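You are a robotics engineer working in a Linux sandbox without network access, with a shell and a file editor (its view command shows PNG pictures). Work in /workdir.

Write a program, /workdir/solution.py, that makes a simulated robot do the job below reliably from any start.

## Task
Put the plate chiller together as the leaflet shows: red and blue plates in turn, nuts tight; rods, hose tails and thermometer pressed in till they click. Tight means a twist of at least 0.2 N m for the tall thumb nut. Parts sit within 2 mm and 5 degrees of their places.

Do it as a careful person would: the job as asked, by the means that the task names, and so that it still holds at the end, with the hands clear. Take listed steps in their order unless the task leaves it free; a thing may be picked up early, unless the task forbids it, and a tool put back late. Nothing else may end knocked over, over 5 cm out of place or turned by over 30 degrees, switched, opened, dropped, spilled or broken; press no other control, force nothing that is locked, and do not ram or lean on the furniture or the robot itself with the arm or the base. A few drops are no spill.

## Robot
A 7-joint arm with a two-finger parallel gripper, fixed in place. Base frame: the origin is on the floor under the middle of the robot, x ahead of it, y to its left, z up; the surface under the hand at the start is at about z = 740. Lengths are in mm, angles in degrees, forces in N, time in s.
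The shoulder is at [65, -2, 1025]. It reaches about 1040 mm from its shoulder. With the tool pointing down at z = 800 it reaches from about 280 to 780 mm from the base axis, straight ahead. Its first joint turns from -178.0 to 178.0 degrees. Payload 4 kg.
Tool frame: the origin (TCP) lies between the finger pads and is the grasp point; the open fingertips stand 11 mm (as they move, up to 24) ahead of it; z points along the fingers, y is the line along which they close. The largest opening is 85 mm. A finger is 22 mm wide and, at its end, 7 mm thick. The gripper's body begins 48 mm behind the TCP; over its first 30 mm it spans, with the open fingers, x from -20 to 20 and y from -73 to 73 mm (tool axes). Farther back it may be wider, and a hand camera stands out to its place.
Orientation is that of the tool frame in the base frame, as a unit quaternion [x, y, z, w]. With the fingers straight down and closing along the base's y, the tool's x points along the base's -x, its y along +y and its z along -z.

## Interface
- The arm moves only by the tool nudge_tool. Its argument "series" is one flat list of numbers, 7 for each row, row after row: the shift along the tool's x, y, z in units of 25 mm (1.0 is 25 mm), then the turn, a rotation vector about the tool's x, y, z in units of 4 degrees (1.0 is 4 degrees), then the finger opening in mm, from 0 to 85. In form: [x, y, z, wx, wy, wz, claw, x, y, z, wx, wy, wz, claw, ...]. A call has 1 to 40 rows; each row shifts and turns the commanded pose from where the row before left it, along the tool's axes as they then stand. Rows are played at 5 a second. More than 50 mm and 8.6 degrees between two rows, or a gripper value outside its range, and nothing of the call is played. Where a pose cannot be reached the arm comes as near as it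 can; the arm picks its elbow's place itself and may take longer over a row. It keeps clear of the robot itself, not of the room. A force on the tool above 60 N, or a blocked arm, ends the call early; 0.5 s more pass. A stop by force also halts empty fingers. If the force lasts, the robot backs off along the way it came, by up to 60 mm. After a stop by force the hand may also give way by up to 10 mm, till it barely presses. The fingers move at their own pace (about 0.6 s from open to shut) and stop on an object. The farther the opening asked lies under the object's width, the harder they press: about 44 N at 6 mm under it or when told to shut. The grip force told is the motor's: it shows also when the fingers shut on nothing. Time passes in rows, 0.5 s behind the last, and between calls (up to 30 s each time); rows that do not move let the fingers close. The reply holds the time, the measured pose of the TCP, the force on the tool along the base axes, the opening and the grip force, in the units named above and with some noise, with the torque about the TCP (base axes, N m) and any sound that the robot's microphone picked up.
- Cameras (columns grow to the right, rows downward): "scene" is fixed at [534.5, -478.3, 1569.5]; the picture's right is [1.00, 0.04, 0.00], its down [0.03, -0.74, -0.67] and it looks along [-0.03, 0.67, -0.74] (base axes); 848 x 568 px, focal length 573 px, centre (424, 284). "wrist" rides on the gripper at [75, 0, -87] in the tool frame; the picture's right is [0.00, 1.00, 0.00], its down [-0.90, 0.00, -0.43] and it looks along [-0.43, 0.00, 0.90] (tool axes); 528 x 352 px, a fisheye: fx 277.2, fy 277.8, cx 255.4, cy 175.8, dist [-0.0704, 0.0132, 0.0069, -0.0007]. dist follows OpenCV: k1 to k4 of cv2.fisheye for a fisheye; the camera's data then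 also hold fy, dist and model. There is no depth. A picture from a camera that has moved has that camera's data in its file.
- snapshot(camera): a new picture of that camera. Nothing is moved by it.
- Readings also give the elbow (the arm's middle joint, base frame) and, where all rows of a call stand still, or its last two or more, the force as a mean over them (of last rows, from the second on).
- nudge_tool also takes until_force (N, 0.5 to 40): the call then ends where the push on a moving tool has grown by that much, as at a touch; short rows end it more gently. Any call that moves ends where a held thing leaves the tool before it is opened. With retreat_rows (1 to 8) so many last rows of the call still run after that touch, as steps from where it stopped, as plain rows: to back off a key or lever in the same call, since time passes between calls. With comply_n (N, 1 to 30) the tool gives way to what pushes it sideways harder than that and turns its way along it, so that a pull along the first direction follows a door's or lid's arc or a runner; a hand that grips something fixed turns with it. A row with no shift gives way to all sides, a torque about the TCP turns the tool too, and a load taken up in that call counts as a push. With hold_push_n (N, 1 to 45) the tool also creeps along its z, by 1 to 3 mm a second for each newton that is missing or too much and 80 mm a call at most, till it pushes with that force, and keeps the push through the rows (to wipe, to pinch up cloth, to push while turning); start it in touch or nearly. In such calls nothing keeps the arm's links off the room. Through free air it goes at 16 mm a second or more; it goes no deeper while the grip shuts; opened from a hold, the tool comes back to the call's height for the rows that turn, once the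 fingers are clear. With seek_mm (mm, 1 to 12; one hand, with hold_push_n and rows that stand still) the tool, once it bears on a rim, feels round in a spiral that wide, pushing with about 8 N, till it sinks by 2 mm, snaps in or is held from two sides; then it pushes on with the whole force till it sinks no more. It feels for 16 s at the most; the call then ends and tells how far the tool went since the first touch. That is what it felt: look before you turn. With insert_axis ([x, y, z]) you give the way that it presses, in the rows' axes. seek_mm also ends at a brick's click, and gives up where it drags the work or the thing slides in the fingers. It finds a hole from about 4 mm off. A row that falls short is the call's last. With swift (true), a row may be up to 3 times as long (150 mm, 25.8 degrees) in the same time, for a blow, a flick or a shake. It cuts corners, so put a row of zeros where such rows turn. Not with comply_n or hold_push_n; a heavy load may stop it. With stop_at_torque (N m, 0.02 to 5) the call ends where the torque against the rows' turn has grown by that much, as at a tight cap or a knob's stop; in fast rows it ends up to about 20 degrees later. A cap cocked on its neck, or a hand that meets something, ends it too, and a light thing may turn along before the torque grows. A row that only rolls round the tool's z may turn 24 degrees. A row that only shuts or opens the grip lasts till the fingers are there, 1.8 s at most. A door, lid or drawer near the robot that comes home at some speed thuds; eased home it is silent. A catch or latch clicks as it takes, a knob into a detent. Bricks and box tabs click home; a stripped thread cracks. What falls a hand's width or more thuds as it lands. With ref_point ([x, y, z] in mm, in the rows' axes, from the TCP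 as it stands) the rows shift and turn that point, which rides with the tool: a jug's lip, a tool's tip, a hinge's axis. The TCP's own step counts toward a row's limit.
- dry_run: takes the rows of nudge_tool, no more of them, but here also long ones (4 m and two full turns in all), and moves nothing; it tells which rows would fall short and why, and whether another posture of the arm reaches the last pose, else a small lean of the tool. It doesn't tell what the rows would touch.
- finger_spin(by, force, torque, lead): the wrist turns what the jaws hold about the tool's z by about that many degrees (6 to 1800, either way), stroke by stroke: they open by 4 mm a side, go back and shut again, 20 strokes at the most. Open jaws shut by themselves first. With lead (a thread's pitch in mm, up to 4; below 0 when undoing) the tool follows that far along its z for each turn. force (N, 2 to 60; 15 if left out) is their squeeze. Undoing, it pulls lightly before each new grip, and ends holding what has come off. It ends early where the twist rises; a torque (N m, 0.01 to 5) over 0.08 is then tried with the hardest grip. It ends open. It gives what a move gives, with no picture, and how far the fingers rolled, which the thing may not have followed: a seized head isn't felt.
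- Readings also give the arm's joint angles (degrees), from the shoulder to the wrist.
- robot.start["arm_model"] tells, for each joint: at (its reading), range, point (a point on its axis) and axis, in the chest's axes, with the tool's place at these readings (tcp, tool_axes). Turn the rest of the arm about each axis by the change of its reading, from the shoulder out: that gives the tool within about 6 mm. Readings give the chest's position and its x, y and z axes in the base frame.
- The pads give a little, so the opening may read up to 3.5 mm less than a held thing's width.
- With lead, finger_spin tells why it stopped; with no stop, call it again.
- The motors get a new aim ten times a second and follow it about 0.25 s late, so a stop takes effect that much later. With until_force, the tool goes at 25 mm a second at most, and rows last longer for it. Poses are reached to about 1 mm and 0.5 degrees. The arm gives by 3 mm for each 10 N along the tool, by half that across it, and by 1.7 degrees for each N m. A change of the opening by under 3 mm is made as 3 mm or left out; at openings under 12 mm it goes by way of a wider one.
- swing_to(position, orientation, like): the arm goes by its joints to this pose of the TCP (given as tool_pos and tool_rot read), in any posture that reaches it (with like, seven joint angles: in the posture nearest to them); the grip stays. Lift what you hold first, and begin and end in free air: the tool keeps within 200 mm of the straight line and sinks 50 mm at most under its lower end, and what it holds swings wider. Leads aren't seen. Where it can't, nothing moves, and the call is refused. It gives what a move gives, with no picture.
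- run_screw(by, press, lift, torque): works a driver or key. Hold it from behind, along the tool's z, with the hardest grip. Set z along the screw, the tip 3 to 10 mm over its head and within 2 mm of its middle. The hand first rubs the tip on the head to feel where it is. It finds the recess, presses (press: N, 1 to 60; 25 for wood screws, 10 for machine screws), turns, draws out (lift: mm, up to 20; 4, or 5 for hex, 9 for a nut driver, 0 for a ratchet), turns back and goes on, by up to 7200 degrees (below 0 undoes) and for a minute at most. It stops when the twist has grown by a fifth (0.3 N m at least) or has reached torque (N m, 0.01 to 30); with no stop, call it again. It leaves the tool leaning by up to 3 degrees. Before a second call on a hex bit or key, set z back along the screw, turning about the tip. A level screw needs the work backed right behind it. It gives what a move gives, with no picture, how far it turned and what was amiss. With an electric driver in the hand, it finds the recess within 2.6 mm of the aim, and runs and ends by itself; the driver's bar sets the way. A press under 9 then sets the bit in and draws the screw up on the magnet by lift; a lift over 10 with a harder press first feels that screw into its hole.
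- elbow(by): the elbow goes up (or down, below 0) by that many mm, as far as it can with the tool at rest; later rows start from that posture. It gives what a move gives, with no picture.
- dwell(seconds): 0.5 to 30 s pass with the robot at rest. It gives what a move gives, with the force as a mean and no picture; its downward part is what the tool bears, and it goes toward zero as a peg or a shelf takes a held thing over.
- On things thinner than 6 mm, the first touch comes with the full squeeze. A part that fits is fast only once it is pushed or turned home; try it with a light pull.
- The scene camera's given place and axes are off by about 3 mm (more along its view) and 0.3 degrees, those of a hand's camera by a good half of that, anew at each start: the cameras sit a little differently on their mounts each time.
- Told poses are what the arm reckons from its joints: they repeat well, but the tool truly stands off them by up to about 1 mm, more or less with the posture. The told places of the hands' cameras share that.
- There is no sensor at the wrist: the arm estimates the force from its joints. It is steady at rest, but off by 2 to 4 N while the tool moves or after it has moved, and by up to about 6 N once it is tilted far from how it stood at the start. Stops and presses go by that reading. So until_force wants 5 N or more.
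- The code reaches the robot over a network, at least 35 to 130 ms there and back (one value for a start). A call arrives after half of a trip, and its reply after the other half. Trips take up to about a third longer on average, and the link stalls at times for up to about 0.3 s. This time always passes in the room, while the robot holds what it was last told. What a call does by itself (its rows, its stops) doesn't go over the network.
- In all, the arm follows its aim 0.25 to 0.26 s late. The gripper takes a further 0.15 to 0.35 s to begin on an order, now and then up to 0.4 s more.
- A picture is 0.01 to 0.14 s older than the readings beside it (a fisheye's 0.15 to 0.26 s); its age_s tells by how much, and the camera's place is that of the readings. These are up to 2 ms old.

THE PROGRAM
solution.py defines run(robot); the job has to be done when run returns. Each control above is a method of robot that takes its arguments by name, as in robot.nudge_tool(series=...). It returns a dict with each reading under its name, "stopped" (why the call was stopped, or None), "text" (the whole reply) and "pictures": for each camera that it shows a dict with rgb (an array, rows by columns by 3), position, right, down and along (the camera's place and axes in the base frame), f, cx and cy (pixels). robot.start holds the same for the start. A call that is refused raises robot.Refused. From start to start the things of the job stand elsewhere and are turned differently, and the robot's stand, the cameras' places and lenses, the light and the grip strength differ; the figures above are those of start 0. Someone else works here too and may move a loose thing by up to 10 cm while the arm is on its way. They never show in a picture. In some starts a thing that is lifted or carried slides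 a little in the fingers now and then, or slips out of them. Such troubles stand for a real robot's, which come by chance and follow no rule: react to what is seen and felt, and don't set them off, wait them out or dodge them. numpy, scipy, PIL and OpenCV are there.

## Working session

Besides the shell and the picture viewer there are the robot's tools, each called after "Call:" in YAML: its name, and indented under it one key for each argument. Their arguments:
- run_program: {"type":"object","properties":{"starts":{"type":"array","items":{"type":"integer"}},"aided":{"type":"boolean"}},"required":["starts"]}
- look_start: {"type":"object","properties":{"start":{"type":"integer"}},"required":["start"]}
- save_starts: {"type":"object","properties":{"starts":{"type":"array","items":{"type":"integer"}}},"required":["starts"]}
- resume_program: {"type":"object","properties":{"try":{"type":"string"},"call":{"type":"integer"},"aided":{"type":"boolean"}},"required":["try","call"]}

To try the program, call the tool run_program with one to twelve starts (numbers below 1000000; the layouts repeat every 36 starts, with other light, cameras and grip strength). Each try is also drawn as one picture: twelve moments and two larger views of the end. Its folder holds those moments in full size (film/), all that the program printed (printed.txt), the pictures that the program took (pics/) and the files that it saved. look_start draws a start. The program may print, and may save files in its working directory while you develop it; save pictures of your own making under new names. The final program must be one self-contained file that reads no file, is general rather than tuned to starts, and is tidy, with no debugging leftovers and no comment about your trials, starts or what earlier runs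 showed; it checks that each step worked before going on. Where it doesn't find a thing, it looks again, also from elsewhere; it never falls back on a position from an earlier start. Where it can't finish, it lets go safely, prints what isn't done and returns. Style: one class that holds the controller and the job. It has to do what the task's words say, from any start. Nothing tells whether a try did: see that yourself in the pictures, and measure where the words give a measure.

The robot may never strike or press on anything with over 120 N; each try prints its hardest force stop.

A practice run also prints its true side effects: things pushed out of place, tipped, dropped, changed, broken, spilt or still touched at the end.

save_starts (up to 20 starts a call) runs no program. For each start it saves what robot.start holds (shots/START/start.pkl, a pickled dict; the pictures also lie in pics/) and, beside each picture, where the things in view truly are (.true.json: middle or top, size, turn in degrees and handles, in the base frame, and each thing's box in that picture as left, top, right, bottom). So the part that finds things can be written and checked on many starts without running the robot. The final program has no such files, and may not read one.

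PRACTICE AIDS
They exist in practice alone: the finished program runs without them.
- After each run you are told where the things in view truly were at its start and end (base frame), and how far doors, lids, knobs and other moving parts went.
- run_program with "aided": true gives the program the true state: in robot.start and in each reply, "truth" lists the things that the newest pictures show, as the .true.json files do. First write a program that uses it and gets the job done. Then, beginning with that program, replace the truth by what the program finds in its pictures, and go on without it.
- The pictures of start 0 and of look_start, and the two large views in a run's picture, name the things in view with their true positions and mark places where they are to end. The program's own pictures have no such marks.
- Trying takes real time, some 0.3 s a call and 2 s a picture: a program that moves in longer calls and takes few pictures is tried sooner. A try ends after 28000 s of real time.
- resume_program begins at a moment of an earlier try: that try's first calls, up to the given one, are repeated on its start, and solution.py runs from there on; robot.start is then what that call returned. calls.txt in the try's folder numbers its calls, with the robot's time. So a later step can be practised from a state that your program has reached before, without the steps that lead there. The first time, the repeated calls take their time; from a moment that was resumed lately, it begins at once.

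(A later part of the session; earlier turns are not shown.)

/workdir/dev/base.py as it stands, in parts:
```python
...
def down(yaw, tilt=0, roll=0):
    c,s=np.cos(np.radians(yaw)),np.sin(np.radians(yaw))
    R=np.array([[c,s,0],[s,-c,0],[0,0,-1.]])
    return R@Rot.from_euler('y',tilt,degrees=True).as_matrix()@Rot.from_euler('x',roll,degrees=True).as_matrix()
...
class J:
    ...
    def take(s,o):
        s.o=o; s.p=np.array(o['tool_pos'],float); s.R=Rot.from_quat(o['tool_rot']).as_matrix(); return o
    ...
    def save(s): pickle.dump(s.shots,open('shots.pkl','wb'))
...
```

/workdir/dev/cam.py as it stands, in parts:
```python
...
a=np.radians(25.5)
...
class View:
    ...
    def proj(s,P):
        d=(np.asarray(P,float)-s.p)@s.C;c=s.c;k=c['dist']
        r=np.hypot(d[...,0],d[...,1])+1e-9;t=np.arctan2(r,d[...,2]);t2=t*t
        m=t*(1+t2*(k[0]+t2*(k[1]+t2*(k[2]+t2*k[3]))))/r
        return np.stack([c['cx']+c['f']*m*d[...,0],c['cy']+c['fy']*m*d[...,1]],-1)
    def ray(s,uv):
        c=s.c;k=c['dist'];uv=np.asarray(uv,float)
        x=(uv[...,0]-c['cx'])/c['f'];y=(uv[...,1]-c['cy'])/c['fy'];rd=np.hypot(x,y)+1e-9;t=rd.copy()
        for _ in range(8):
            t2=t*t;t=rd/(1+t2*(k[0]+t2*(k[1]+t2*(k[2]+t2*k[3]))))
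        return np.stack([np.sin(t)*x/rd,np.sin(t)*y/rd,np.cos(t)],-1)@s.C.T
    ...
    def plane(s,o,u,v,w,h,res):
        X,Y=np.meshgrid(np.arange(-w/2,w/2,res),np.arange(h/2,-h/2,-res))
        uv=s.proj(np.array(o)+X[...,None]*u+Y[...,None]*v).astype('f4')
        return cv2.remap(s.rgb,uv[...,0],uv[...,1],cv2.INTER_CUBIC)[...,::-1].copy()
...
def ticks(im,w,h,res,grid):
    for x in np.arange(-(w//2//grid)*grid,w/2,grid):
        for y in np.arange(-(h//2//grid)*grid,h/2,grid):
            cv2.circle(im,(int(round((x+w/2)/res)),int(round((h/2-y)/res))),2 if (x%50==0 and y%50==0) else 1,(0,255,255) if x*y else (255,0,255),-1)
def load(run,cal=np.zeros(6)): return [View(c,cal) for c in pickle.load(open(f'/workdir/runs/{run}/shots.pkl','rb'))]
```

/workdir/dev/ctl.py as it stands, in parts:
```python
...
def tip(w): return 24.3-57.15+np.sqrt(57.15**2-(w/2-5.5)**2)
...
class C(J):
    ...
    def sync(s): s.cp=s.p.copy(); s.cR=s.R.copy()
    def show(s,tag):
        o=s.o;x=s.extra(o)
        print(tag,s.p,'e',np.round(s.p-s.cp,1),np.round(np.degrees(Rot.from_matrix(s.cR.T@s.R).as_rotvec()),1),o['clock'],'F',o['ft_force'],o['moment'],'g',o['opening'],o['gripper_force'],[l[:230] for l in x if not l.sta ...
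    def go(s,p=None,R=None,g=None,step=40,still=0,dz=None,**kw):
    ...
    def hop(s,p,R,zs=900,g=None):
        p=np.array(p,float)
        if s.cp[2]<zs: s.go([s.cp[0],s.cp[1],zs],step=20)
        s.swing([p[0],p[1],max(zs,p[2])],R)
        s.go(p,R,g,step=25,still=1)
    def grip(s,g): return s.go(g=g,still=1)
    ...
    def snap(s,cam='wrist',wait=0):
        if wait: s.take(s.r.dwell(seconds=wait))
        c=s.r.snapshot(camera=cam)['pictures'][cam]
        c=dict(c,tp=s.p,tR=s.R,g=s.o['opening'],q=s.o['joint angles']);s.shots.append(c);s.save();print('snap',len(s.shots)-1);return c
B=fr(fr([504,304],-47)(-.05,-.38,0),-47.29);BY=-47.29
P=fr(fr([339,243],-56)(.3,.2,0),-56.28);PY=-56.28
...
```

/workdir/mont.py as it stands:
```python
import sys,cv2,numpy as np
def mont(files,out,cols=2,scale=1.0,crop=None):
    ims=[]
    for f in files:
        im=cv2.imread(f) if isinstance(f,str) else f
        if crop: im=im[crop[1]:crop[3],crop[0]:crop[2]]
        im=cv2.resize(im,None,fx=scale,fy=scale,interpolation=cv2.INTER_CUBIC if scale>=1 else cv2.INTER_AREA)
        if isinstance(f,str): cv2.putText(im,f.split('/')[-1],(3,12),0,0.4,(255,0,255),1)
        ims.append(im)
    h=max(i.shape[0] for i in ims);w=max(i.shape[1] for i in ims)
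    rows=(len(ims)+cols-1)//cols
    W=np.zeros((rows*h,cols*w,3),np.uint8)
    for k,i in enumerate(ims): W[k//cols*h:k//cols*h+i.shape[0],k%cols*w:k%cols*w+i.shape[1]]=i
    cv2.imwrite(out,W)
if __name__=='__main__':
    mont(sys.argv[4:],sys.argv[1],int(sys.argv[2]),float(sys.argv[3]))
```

```bash
cd /workdir; ls -la --time-style=full-iso runs/008_start0 runs/007_start0 | grep -E 'solution|printed|shots'; head -62 runs/008_start0/printed.txt | sed 's/the force on the tool changed by as much as was asked.*/TOUCH/' | cut -c1-260 | sed -n '11,62p'; python3 - <<'E'
import sys;sys.path.insert(0,'dev')
from cam import *
from mont import mont
V=load('008_start0')
mont([V[i].rgb[...,::-1] for i in (1,2,3,4,6,7,8,9,10)],'v/a.png',3,1.05)
E
```

```text
-rw-r--r-- 1 agent agent    10488 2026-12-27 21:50:42.272132185 +0000 printed.txt
-rw-r--r-- 1 agent agent 16748304 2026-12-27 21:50:42.272132185 +0000 shots.pkl
-rw-r--r-- 1 agent agent     1040 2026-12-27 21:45:25.667507632 +0000 solution.py
-rw-r--r-- 1 agent agent    9596 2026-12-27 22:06:17.660090178 +0000 printed.txt
-rw-r--r-- 1 agent agent 6699426 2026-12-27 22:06:17.660090178 +0000 shots.pkl
-rw-r--r-- 1 agent agent    1168 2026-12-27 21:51:55.568241539 +0000 solution.py
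go [503.5 303.7 792. ] e [-0.2 -0.1  0. ] [ 0.   0.1 -0.2] 195.4 F [-2.5, 0.5, 1.4] [-0.08, -0.25, 0.01] g 66.5 0.1 []
go [503.3 303.8 872.2] e [-0.4  0.   0.2] [ 0.   0.1 -0.2] 196.9 F [-1.7, 0.7, 0.0] [-0.03, -0.25, -0.12] g 66.5 0.1 []
go [503.6 304.1 900.1] e [-0.1  0.3  0.1] [ 0.   0.1 -0.2] 197.9 F [-1.8, -0.3, 0.3] [0.09, -0.22, -0.03] g 66.5 0.1 []
swing [723.   -4.2 899.7] e [ 0.  -0.2 -0.3] [-0.  -0.1  0. ] 200.7 F [-1.9, 0.2, 0.3] [-0.06, -0.18, -0.06] g 66.5 0.1 []
go [722.7  -3.9 803.9] e [-0.3  0.1  0. ] [0.  0.1 0. ] 202.3 F [-2.8, -0.5, -0.1] [0.14, -0.34, -0.07] g 69.3 0.0 []
go [723.5  -4.1 774.7] e [ 0.5 -0.1  0.8] [0.  0.1 0. ] 203.6 F [-1.5, 1.0, 0.9] [-0.14, -0.25, -0.15] g 69.3 0.2 []
go [722.5  -4.2 774.1] e [-0.5 -0.2  0.2] [0.  0.1 0. ] 205.5 F [-2.3, 0.2, -1.1] [0.13, -0.33, -0.11] g 56.0 43.6 []
go [723.2  -4.  794.4] e [0.2 0.  0.5] [0.  0.1 0. ] 206.9 F [-1.8, -0.4, -1.7] [0.15, -0.27, -0.02] g 56.0 44.1 []
go [722.7  -3.7 900.5] e [-0.3  0.3  0.5] [-0.1  0.   0.1] 208.8 F [-1.4, 1.3, -0.7] [-0.14, -0.14, -0.09] g 56.0 44.0 []
swing [619.6 211.4 903. ] e [115.9 -92.4   3. ] [ 0.5  0.  -1.3] 210.8 F [-4.8, 6.6, 1.0] [-0.56, -0.63, -0.05] g 0.0 21.4 ['stopped: the held thing left the tool; the commanded pose is now the measured one']
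go [623.4 202.9 852.2] e [ 119.7 -100.9    2.3] [ 0.2  0.2 -0.8] 212.2 F [-1.0, -0.6, -1.3] [0.18, -0.06, -0.03] g 0.0 34.4 []
go [624.  202.3 822.9] e [ 120.3 -101.5    0. ] [ 0.2  0.2 -0.8] 215.3 F [-2.3, 0.5, 0.4] [0.08, -0.25, -0.06] g 0.0 34.4 ["stopped in row 13: TOUCH
go [624.  202.8 823.3] e [ 120.3 -101.     0.4] [ 0.2  0.2 -0.8] 217.0 F [-1.5, 0.9, 0.8] [0.0, -0.18, -0.06] g 66.1 0.0 []
go [623.5 201.7 903.5] e [ 119.8 -102.1    0.6] [ 0.3  0.4 -0.6] 218.4 F [-0.3, 0.2, -0.2] [0.08, 0.05, 0.01] g 66.1 0.1 []
swing [327.2 528.4 899.8] e [ 0.2 -0.6 -0.2] [0.3 0.1 0.1] 221.7 F [-2.4, -0.7, -0.7] [0.26, -0.38, -0.08] g 66.1 0.1 []
go [326.9 528.5 803.5] e [-0.1 -0.5 -0.4] [0.2 0.2 0.1] 223.3 F [-1.9, 1.0, -0.2] [-0.04, -0.25, 0.09] g 69.3 0.1 []
go [327.  529.4 773.8] e [ 0.   0.4 -0.1] [0.  0.1 0.1] 224.5 F [-2.6, 0.3, 0.3] [0.05, -0.41, 0.02] g 69.3 0.1 []
go [327.1 529.2 774. ] e [0.1 0.2 0.1] [0.2 0.2 0.1] 226.5 F [-2.8, 0.4, 0.5] [0.04, -0.5, 0.01] g 56.0 43.4 []
go [327.2 529.4 794.7] e [0.2 0.4 0.8] [0.2 0.2 0.1] 227.9 F [-1.4, -0.4, -1.6] [0.08, -0.17, -0.07] g 56.0 43.9 []
go [326.9 529.3 899.3] e [-0.1  0.3  0. ] [0.3 0.  0.1] 230.1 F [-2.9, 1.0, -0.2] [-0.07, -0.35, -0.09] g 0.7 0.0 ['heard: thud', 'stopped in row 6: the held thing left the tool; the commanded pose is now the measured one']
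swing [503.6 303.3 899.8] e [-0.1 -0.5 -0.2] [-0.1  0.   0.1] 232.6 F [-2.0, 0.6, 0.2] [0.09, -0.19, -0.09] g 0.0 35.0 []
go [503.9 303.8 850.1] e [0.2 0.  0.2] [-0.1  0.2  0.1] 234.1 F [-0.1, 0.5, 1.7] [-0.02, -0.05, -0.05] g 0.0 35.7 []
go [503.5 303.6 800.2] e [-0.2 -0.2  1.1] [-0.1  0.2  0.1] 238.1 F [-3.9, -1.0, 2.7] [0.22, -0.58, -0.03] g 0.0 34.1 []
go [503.5 303.1 799.1] e [-0.2 -0.7  0. ] [-0.1  0.  -0. ] 240.3 F [-3.5, 1.0, -0.7] [0.02, -0.57, 0.0] g 66.5 0.1 []
go [503.6 303.4 879.2] e [-0.1 -0.4  0.1] [ 0.  0. -0.] 241.8 F [-1.4, -0.3, -0.7] [0.13, -0.2, -0.11] g 66.5 0.1 []
go [503.9 303.8 900.5] e [0.2 0.  0.5] [ 0.  0. -0.] 242.9 F [-2.5, 0.0, -0.9] [0.09, -0.31, -0.17] g 66.5 0.1 []
swing [783.3  58.2 900.1] e [-0.3 -0.3  0.1] [-0.1 -0.1  0.1] 246.2 F [-2.4, 1.0, -0.1] [-0.01, -0.24, 0.11] g 66.5 0.0 []
go [783.6  58.7 804.7] e [-0.   0.2  0.1] [-0.  -0.1 -0. ] 247.9 F [-2.9, -1.3, 0.2] [0.22, -0.42, 0.12] g 69.6 0.0 []
go [783.8  58.7 775.2] e [0.2 0.2 0.6] [-0.1 -0.1  0.1] 249.1 F [-2.3, 2.0, -0.3] [-0.18, -0.25, -0.04] g 69.6 0.0 []
go [783.6  58.6 775. ] e [-0.   0.1  0.4] [-0.1 -0.1  0.1] 251.1 F [-2.2, 2.2, -0.3] [-0.18, -0.19, -0.05] g 56.0 44.2 []
go [783.7  58.5 795.2] e [0.1 0.  0.6] [-0.1 -0.1  0.1] 252.5 F [-2.2, -0.4, -1.1] [0.08, -0.2, -0.1] g 56.0 43.6 []
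go [784.3  57.7 899.9] e [ 0.7 -0.8 -0.1] [-0.1 -0.1  0.1] 254.4 F [-2.0, -0.2, 0.4] [0.06, -0.23, 0.07] g 56.0 44.0 []
swing [500.9 306.6 900.8] e [-0.4  0.3  0.8] [ 0.1 -0.  -0.2] 257.7 F [-2.4, 0.0, -0.9] [0.06, -0.3, 0.03] g 56.0 43.9 []
go [501.4 306.2 849.4] e [ 0.1 -0.1 -0.2] [ 0.1 -0.1 -0.2] 259.1 F [-1.0, -0.9, -0.2] [0.15, -0.18, 0.0] g 56.0 44.1 []
go [501.6 306.5 804. ] e [0.3 0.2 0. ] [ 0.1 -0.1 -0.2] 263.0 F [-2.0, -0.1, 2.1] [0.13, -0.16, 0.0] g 56.0 44.4 []
go [501.6 306.5 804. ] e [0.3 0.2 0. ] [ 0.1 -0.1 -0.2] 264.4 F [-2.0, 0.0, 2.8] [0.12, -0.14, 0.0] g 66.5 0.1 []
go [501.4 306.  885. ] e [ 0.1 -0.3  1. ] [ 0.1 -0.  -0.2] 265.9 F [-2.2, -1.1, -1.1] [0.23, -0.39, -0.03] g 66.5 0.2 []
go [501.  306.9 900. ] e [-0.3  0.6  0. ] [ 0.1 -0.  -0.2] 266.8 F [-2.1, 0.3, -0.9] [-0.01, -0.27, -0.04] g 66.5 0.1 []
swing [339.1 243.3 900.2] e [-0.2  0.4  0.2] [ 0.2  0.  -0.1] 269.0 F [-1.8, -0.8, -0.1] [0.3, -0.25, -0.08] g 66.5 0.0 []
go [339.  243.1 809.9] e [-0.3  0.2 -0.1] [ 0.1 -0.1 -0.1] 270.7 F [-1.0, 0.7, 0.7] [-0.03, -0.12, -0.07] g 72.4 0.1 []
snap 0
go [339.2 242.9 761.1] e [-0.1  0.  -0.6] [ 0.   0.  -0.1] 272.5 F [-1.7, -1.3, 0.8] [0.23, -0.23, -0.05] g 72.4 0.0 []
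go [339.3 242.9 761.2] e [-0.   0.  -0.5] [ 0.1 -0.1 -0.1] 274.4 F [-1.7, -1.6, 3.7] [0.07, 0.24, 0.05] g 56.0 43.5 []
go [339.3 242.8 782. ] e [-0.  -0.1  0.3] [ 0.1 -0.1 -0.1] 276.5 F [-2.6, -0.6, -5.1] [0.22, -0.31, -0.1] g 56.0 42.9 []
snap 1
go [339.4 242.5 890.7] e [ 0.1 -0.4  0.7] [ 0.   0.  -0.1] 278.4 F [-2.8, -1.1, -5.3] [0.26, -0.39, -0.16] g 56.0 43.8 []
swing [504.3 303.6 889.3] e [ 0.6 -0.2 -0.7] [-0.1  0.2 -0. ] 280.8 F [-3.8, 0.3, -2.5] [0.01, -0.43, -0.06] g 56.0 43.9 []
go [503.8 303.5 849.2] e [ 0.1 -0.3 -0.5] [ 0.   0.1 -0. ] 282.0 F [-0.9, -0.8, -4.4] [0.19, -0.16, -0.04] g 56.0 43.8 []
snap 2
go [504.1 304.3 827. ] e [0.4 0.5 0. ] [ 0.5  0.5 -0.1] 286.1 F [-2.9, -0.1, -3.0] [0.12, -0.43, -0.03] g 56.0 43.6 ["stopped in row 16: TOUCH
snap 3
go [503.6 303.6 826.9] e [-0.1 -0.2 -0.1] [ 0.   0.1 -0.1] 287.7 F [-2.2, -0.5, -0.5] [0.21, -0.26, -0.04] g 70.3 0.1 []
```

View /workdir/v/a.png

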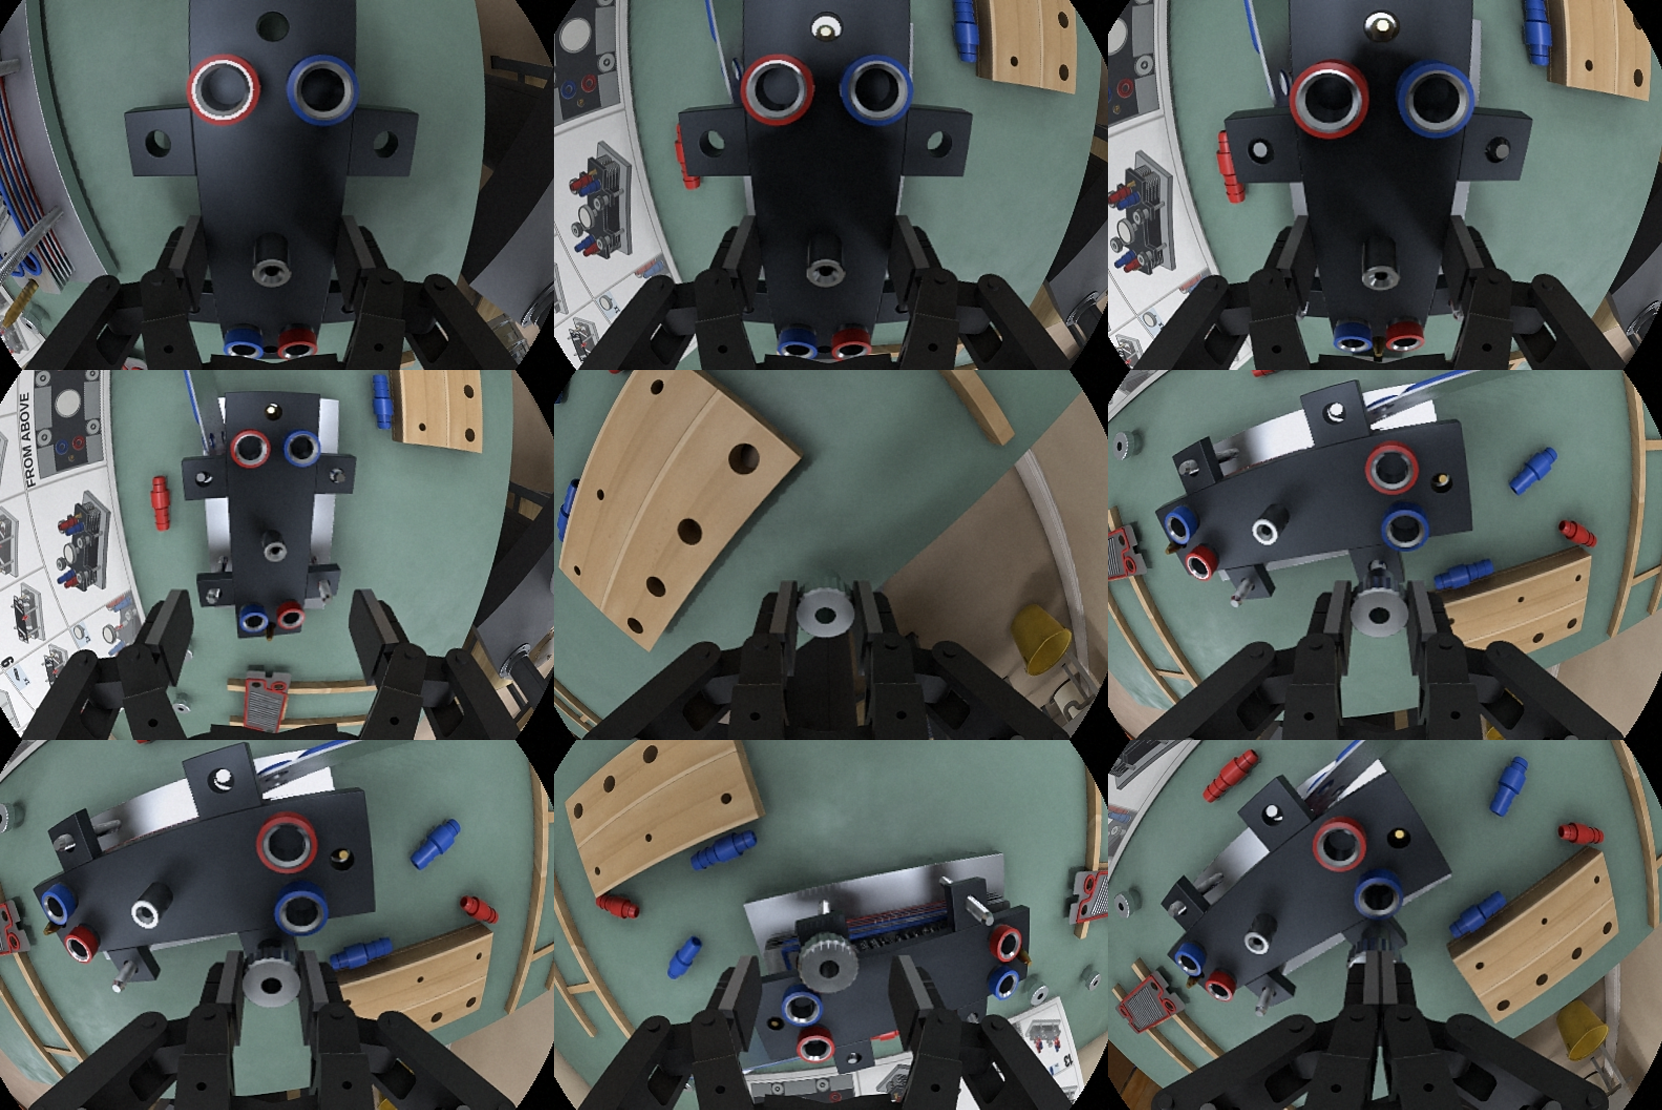

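```bash
cd /workdir; cat >> dev/ctl.py <<'E'
def roll(s,deg,dz=0,per=24,**kw):
    n=int(np.ceil(abs(deg)/per))
    o=s.take(s.r.nudge_tool(series=[float(x) for x in [0,0,dz/n/25,0,0,deg/n/4,s.g]*n],**kw))
    if o['stopped']: s.sync()
    else:
        s.cR=s.cR@Rot.from_euler('z',deg,degrees=True).as_matrix();s.cp=s.cp+dz*s.cR[:,2]
        if 'hold_push_n' in kw: s.cp=s.p.copy()
    s.show(f'roll{deg} j7={o["joint angles"][6]}');return o
C.roll=roll
E
cat > solution.py <<'E'
import sys; sys.path.insert(0,'/workdir/dev')
from ctl import *
def run(robot):
    robot.start=dict(robot.dwell(seconds=0.5))
    j=C(robot,66)
    for i,(x,y,yaw,t) in enumerate([(260,475,-51,0),(723,-4,-46,0),(327,529,-51,0),(786,56,-46,10)],4):
        R=down(yaw,t);z=750+t*.1
        j.hop(np.array([x,y,z])-R[:,2]*tip(55),R,g=68,zs=870)
        j.grip(0)
        R=down(BY,t)
        j.hop(B(0,0,822)-R[:,2]*tip(55),R,zs=865)
        j.go(B(0,0,z+4.2*i)-R[:,2]*tip(55),step=5,until_force=6)
        j.grip(66)
    j.hop(P(0,0,742+tip(56)),down(PY),g=72,zs=865)
    j.grip(0)
    j.hop(B(0,0,830+tip(56)),down(BY),zs=865)
    j.go(B(0,0,785+tip(56)),step=4,until_force=12);j.snap()
    j.grip(70)
    j.hop([461,-15,754+tip(26)],down(0),g=45,zs=870)
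    j.grip(0)
    j.hop(B(44,-42,828+14+tip(26)),down(30),zs=875)
    j.roll(-150)
    j.go(dz=-35,step=3,until_force=6);j.snap()
    for k in range(2):
        j.roll(140,hold_push_n=5,stop_at_torque=0.3);j.roll(140,hold_push_n=5,stop_at_torque=0.3)
        j.grip(34);j.roll(-280);j.grip(20)
    j.snap()
E
```

```text
(no output)
```

Call:
resume_program:
  try: "007_start0"
  call: 110

```text
start 0: the program ran to its end; ended at 317 s after 68 calls; force stops 0; side effects: ch nut2 is still touched; picture: runs/009_start0/film.png
truly, at the start (base frame, mm): chiller base middle [504.0, 304.0, 782.0], turned -47.0 degrees; red gasket plate middle [126.0, 368.0, 756.0], turned -51.0 degrees; red gasket plate middle [193.0, 422.0, 756.0], turned -51.0 degrees; red gasket plate middle [260.0, 475.0, 756.0], turned -51.0 degrees; red gasket plate middle [327.0, 529.0, 756.0], turned -51.0 degrees; blue gasket plate middle [599.0, -122.0, 756.0], turned -46.0 degrees; blue gasket plate middle [661.0, -63.0, 756.0], turned -46.0 degrees; blue gasket plate middle [723.0, -4.0, 756.0], turned -46.0 degrees; blue gasket plate middle [786.0, 56.0, 756.0], turned -46.0 degrees; black pressure plate middle [339.0, 243.0, 754.0], turned -56.0 degrees; brass guide rod middle [466.0, 151.0, 791.0], turned -44.0 degrees; brass guide rod middle [562.0, 61.0, 791.0], turned -44.0 degrees; tall thumb nut middle [407.0, 596.0, 753.0], turned 97.0 degrees; tall thumb nut middle [469.0, 490.0, 753.0], turned 19.0 degrees; tall thumb nut middle [461.0, -15.0, 753.0], turned 174.0 degrees; tall thumb nut middle [805.0, 205.0, 753.0], turned 76.0 degrees
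truly, at the end (base frame, mm): chiller base middle [504.0, 304.0, 782.0], turned -47.0 degrees; red gasket plate middle [503.0, 304.0, 757.0], turned -48.0 degrees; red gasket plate middle [504.0, 304.0, 765.0], turned -47.0 degrees; red gasket plate middle [503.0, 304.0, 774.0], turned -48.0 degrees; red gasket plate middle [504.0, 303.0, 782.0], turned -47.0 degrees; blue gasket plate middle [504.0, 303.0, 761.0], turned -47.0 degrees; blue gasket plate middle [504.0, 304.0, 770.0], turned -48.0 degrees; blue gasket plate middle [504.0, 304.0, 778.0], turned -47.0 degrees; blue gasket plate middle [504.0, 304.0, 786.0], turned -48.0 degrees; black pressure plate middle [504.0, 304.0, 803.0], turned -48.0 degrees; brass guide rod middle [447.0, 366.0, 782.0], turned -47.0 degrees; brass guide rod middle [561.0, 242.0, 782.0], turned -44.0 degrees; tall thumb nut middle [407.0, 596.0, 753.0], turned 97.0 degrees; tall thumb nut middle [469.0, 490.0, 753.0], turned 19.0 degrees; tall thumb nut middle [503.0, 243.0, 816.0], turned 154.0 degrees; tall thumb nut middle [805.0, 205.0, 753.0], turned 76.0 degrees
3 303.4 869.7] e [-0.4 -0.4 -0.3] [ 0.1 -0.   0.3] 261.5 F [-1.7, 0.6, -0.2] [0.1, -0.23, -0.04] g 70.3 0.1 []
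swing [461.5 -14.7 870.1] e [0.5 0.3 0.1] [0.2 0.2 0. ] 266.5 F [-2.1, 1.4, 0.2] [0.06, -0.19, 0.03] g 70.3 0.0 []
go [460.5 -15.1 777.6] e [-0.5 -0.1 -0.2] [0.1 0.  0. ] 268.2 F [-1.2, 0.6, 1.7] [0.03, -0.14, -0.15] g 45.5 0.1 []
go [460.5 -15.1 777.9] e [-0.5 -0.1  0.1] [0.1 0.  0. ] 269.6 F [-1.1, 0.5, 1.8] [0.03, -0.12, -0.16] g 25.2 44.2 []
go [460.5 -14.7 875.6] e [-0.5  0.3  0.6] [0.2 0.  0. ] 271.3 F [-1.4, 1.5, -0.4] [-0.1, -0.21, -0.1] g 25.2 44.0 []
swing [501.9 243.5 875.1] e [-0.8  0.5  0.1] [-0.1  0.2 -0. ] 273.6 F [-2.0, -0.1, -0.3] [0.1, -0.24, -0.1] g 25.2 44.0 []
go [502.3 243.4 866. ] e [-0.4  0.4  0.2] [-0.1  0.2  0.1] 274.6 F [-2.0, -1.0, 0.4] [0.15, -0.23, -0.06] g 25.2 43.6 []
roll-150 j7=109.9 [501.6 243.5 865.8] e [-1.1  0.5 -0. ] [-0.1 -0.1  0.1] 278.1 F [-0.4, 2.1, -1.1] [-0.18, -0.13, -0.12] g 25.2 44.1 []
go [502.6 242.8 843.1] e [-0.1 -0.2  0. ] [ 0.  -0.1  0.2] 280.8 F [-2.1, -0.2, 0.2] [0.04, -0.36, 0.0] g 24.8 43.9 ["stopped in row 10: the force on the tool changed by as much as was asked; the commanded pose now lies on the row's line, as far along as the tool got"]
snap 1
roll140 j7=-9.9 [502.5 243.  842.6] e [0. 0. 0.] [-0.1  0.1  0.1] 285.3 F [-0.1, -1.9, 4.4] [0.06, 0.01, -0.1] g 24.8 43.6 []
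roll140 j7=-122.9 [502.3 243.  841.9] e [0. 0. 0.] [0.1 0.2 0.2] 289.6 F [-0.5, -3.6, 4.8] [0.09, -0.27, -0.05] g 24.8 44.4 []
go [503.3 242.  842. ] e [ 1.  -1.   0.1] [ 0.1  0.2 -0.2] 292.4 F [-1.5, 0.0, 1.2] [0.13, -0.11, -0.05] g 33.9 0.1 []
roll-280 j7=102.7 [502.9 243.  840.4] e [ 0.6  0.  -1.5] [-0.1 -0.1 -0.2] 297.2 F [-2.8, -0.2, -0.2] [0.08, -0.46, -0.01] g 33.9 0.1 []
go [503.1 242.7 840. ] e [ 0.8 -0.3 -1.9] [-0.2 -0.1  0. ] 299.1 F [-2.8, -0.8, 0.0] [0.21, -0.45, -0.05] g 25.2 25.2 []
roll140 j7=-21.0 [502.8 242.8 838.8] e [0. 0. 0.] [0.1 0.1 0. ] 303.5 F [-2.9, -1.7, 5.6] [0.05, -0.07, -0.06] g 24.8 23.6 []
roll140 j7=-134.0 [502.5 242.7 838.3] e [0. 0. 0.] [ 0.2 -0.  -0. ] 307.8 F [-4.2, -1.2, 2.2] [0.21, -0.35, -0.02] g 24.8 23.5 []
go [502.5 242.7 836.5] e [ 0.   0.  -1.8] [ 0.2 -0.  -0. ] 309.2 F [-2.6, -0.7, -0.4] [0.18, -0.24, -0.01] g 33.9 0.0 []
roll-280 j7=103.4 [502.5 242.7 836. ] e [ 0.   0.  -2.3] [ 0.2  0.1 -0.2] 314.2 F [0.0, 1.2, 1.0] [-0.12, 0.02, -0.07] g 33.9 0.0 []
go [502.6 242.7 836.9] e [ 0.1  0.  -1.4] [-0.   0.1 -0.1] 316.3 F [-0.4, 1.0, 0.5] [0.01, -0.05, -0.08] g 25.5 26.7 []
snap 2
```

```bash
cd /workdir; ls -la --time-style=full-iso runs/009_start0 | grep -E 'solution|printed'; cat runs/009_start0/printed.txt | sed 's/the force on the tool changed by as much as was asked.*/TOUCH/' | cut -c1-200 | sed -n '1,48p' | grep -E 'TOUCH|heard|snap|g 56.0' | tail -14; tail -20 runs/009_start0/calls.txt | tr '\n' ';'; python3 - <<'E'
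import sys;sys.path.insert(0,'dev')
from cam import *
from mont import mont
V=load('009_start0')
mont([V[i].rgb[...,::-1] for i in (0,1,2)],'v/a.png',3,1.05)
E
```

```text
-rw-r--r-- 1 agent agent    8501 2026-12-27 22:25:57.110493071 +0000 printed.txt
-rw-r--r-- 1 agent agent    1063 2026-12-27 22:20:08.253624429 +0000 solution.py
swing [504.3 303.3 865.2] e [ 0.6 -0.5  0.2] [ 0.  0. -0.] 220.1 F [-2.6, -0.3, -1.2] [0.03, -0.33, -0.04] g 56.0 43.4 []
go [503.8 303.7 841.4] e [ 0.1 -0.1 -0.5] [ 0.  0. -0.] 221.1 F [-3.6, -1.0, -0.5] [0.18, -0.48, -0.01] g 56.0 43.5 []
go [503.7 304.3 799.4] e [0.  0.5 0. ] [ 0.  0. -0.] 223.9 F [-2.6, 0.6, 0.8] [-0.1, -0.22, 0.11] g 56.0 43.5 ["stopped in row 10: TOUCH
go [783.6  58.2 770.3] e [-0.  -0.3 -0.3] [ 0.2 -0.2 -0.2] 233.5 F [-1.5, 0.2, -0.7] [-0.07, -0.12, -0.04] g 56.0 43.5 []
go [783.2  58.  865.1] e [-0.4 -0.5  0.1] [ 0.  -0.3 -0.2] 235.1 F [-2.7, -0.7, -3.4] [0.16, -0.38, 0.03] g 56.0 43.9 []
swing [500.7 306.6 864.9] e [-0.6  0.3 -0.1] [-0.2 -0.   0.1] 238.3 F [-2.8, 0.6, -1.3] [0.08, -0.38, 0.0] g 56.0 43.0 []
go [501.1 306.3 841.5] e [-0.2 -0.  -0.1] [-0.2 -0.2  0. ] 239.3 F [-2.1, 0.9, -1.2] [-0.05, -0.3, 0.01] g 56.0 43.5 []
go [501.6 306.3 827.1] e [ 0.3 -0.   0. ] [-0.1 -0.3 -0.1] 241.0 F [-2.8, 0.4, -1.1] [0.0, -0.28, -0.01] g 56.0 43.4 ["stopped in row 5: TOUCH
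go [339.1 242.8 761.5] e [-0.2 -0.1 -0.2] [ 0.2  0.1 -0.2] 249.5 F [-0.4, 1.9, 0.6] [-0.06, 0.16, -0.07] g 56.0 44.1 []
go [339.  242.8 864.9] e [-0.3 -0.1 -0.1] [ 0.1  0.1 -0.2] 251.4 F [-2.9, 0.6, -5.5] [-0.03, -0.45, -0.2] g 56.0 44.0 []
swing [504.  303.7 864.7] e [ 0.3 -0.1 -0.3] [0.  0.1 0.3] 253.7 F [-2.2, 0.8, -5.5] [-0.04, -0.24, -0.03] g 56.0 44.4 []
go [503.9 304.  849.6] e [ 0.2  0.2 -0.1] [-0.   0.3  0.3] 254.7 F [-2.2, -0.2, -2.5] [0.02, -0.26, -0.01] g 56.0 43.7 []
go [503.8 304.4 810.1] e [0.1 0.6 5.4] [0.  0.1 0.3] 257.8 F [-6.1, -1.8, 7.2] [0.06, -0.38, -0.03] g 56.0 43.7 []
snap 0
159 266.5 s swing_to;160 268.2 s nudge_tool;161 269.6 s nudge_tool;162 271.3 s nudge_tool;163 273.6 s swing_to;164 274.6 s nudge_tool;165 278.1 s nudge_tool;166 280.8 s nudge_tool;167 281.0 s snapshot;168 285.3 s nudge_tool;169 289.6 s nudge_tool;170 292.4 s nudge_tool;171 297.2 s nudge_tool;172 299.1 s nudge_tool;173 303.5 s nudge_tool;174 307.8 s nudge_tool;175 309.2 s nudge_tool;176 314.2 s nudge_tool;177 316.3 s nudge_tool;178 316.5 s snapshot;
```

View /workdir/v/a.png

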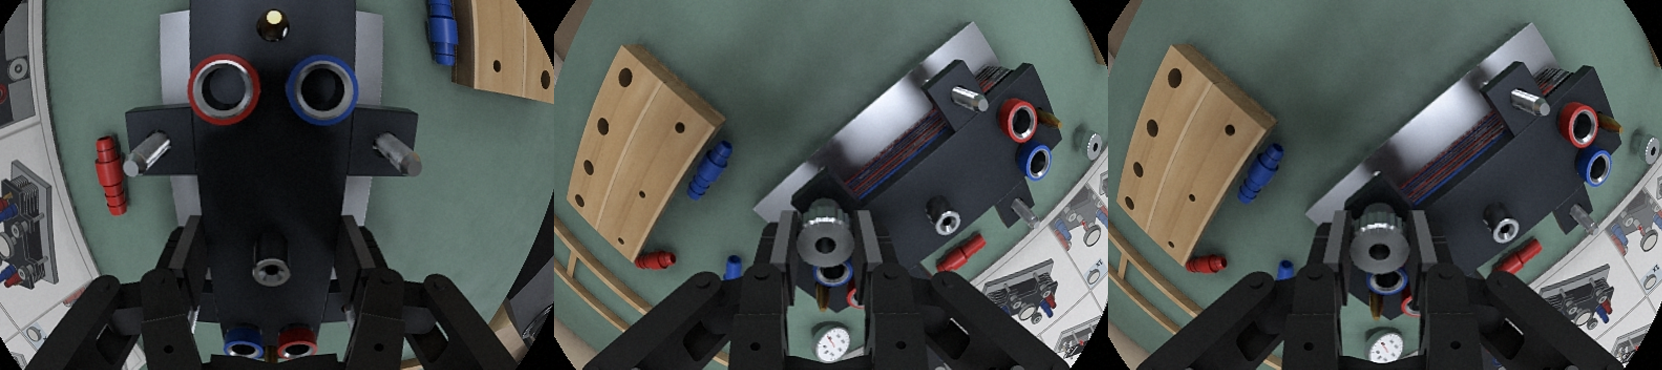

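```bash
cd /workdir; python3 - <<'E'
import sys;sys.path.insert(0,'dev')
from cam import *
from scipy.optimize import least_squares
cal=np.array([-1.87,-1.45,3.15,-.018,.09,.016])
V=load('005_start0',cal)
obs=[]
for i in (22,23,24):
    v=V[i];c=v.proj([690,252,762]).astype(int);x0,y0=c-60
    g=cv2.resize(v.rgb[y0:y0+120,x0:x0+120].min(-1),None,fx=4,fy=4,interpolation=cv2.INTER_CUBIC)
    m=(g>np.percentile(g[160:320,160:320],92)*.86).astype('u1');m=cv2.morphologyEx(m,cv2.MORPH_OPEN,np.ones((3,3)))
    cs=cv2.findContours(m,cv2.RETR_EXTERNAL,cv2.CHAIN_APPROX_NONE)[0];cs=max([k for k in cs if np.abs(k.mean(0)-240).max()<90],key=cv2.contourArea)
    h=cv2.convexHull(cs)[:,0];obs.append((v,(h+.5)/4-.5+[x0,y0]))
def res(x):
    n=np.array([np.cos(x[3])*np.sin(x[4]),np.sin(x[3])*np.sin(x[4]),np.cos(x[4])]);o=[]
    for v,uv in obs:
        r=v.ray(uv);P=v.p+r*((x[:3]-v.p)@n/(r@n))[:,None];o.append((np.linalg.norm(P-x[:3],axis=1)-x[5]))
    return np.concatenate(o)
s=least_squares(res,[690,252,762,2.2,.7,19],loss='cauchy',f_scale=.3);print(s.x,np.degrees(s.x[3:5]),np.median(abs(s.fun)))
x=s.x;n=np.array([np.cos(x[3])*np.sin(x[4]),np.sin(x[3])*np.sin(x[4]),np.cos(x[4])])
from mont import mont
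ims=[]
for i in (22,23,24):
    v=V[i];d=x[:3]-v.p;u=np.cross(d,n);u/=np.linalg.norm(u);im=v.plane(x[:3]-10*n,u,n,70,70,.15);ticks(im,70,70,.15,5);ims.append(im)
mont(ims,'v/a.png',3)
E
python3 - <<'E'
from PIL import Image
import glob
ims=[Image.open(f'/workdir/shots/{s}/pics/000_scene.png').crop(b).resize((560,560),Image.LANCZOS) for s,b in ((5,(380,0,520,140)),(11,(340,20,490,170)),(7,(310,10,470,170)))]
W=Image.new('RGB',(1680,560))
for i,m in enumerate(ims): W.paste(m,(560*i,0))
W.save('/workdir/v/b.png')
E
```

```text
[6.92687257e+02 2.53524360e+02 7.62692679e+02 2.22707399e+00
 7.61697555e-01 1.94431835e+01] [127.6019405   43.64205519] 0.17698849213650014
```

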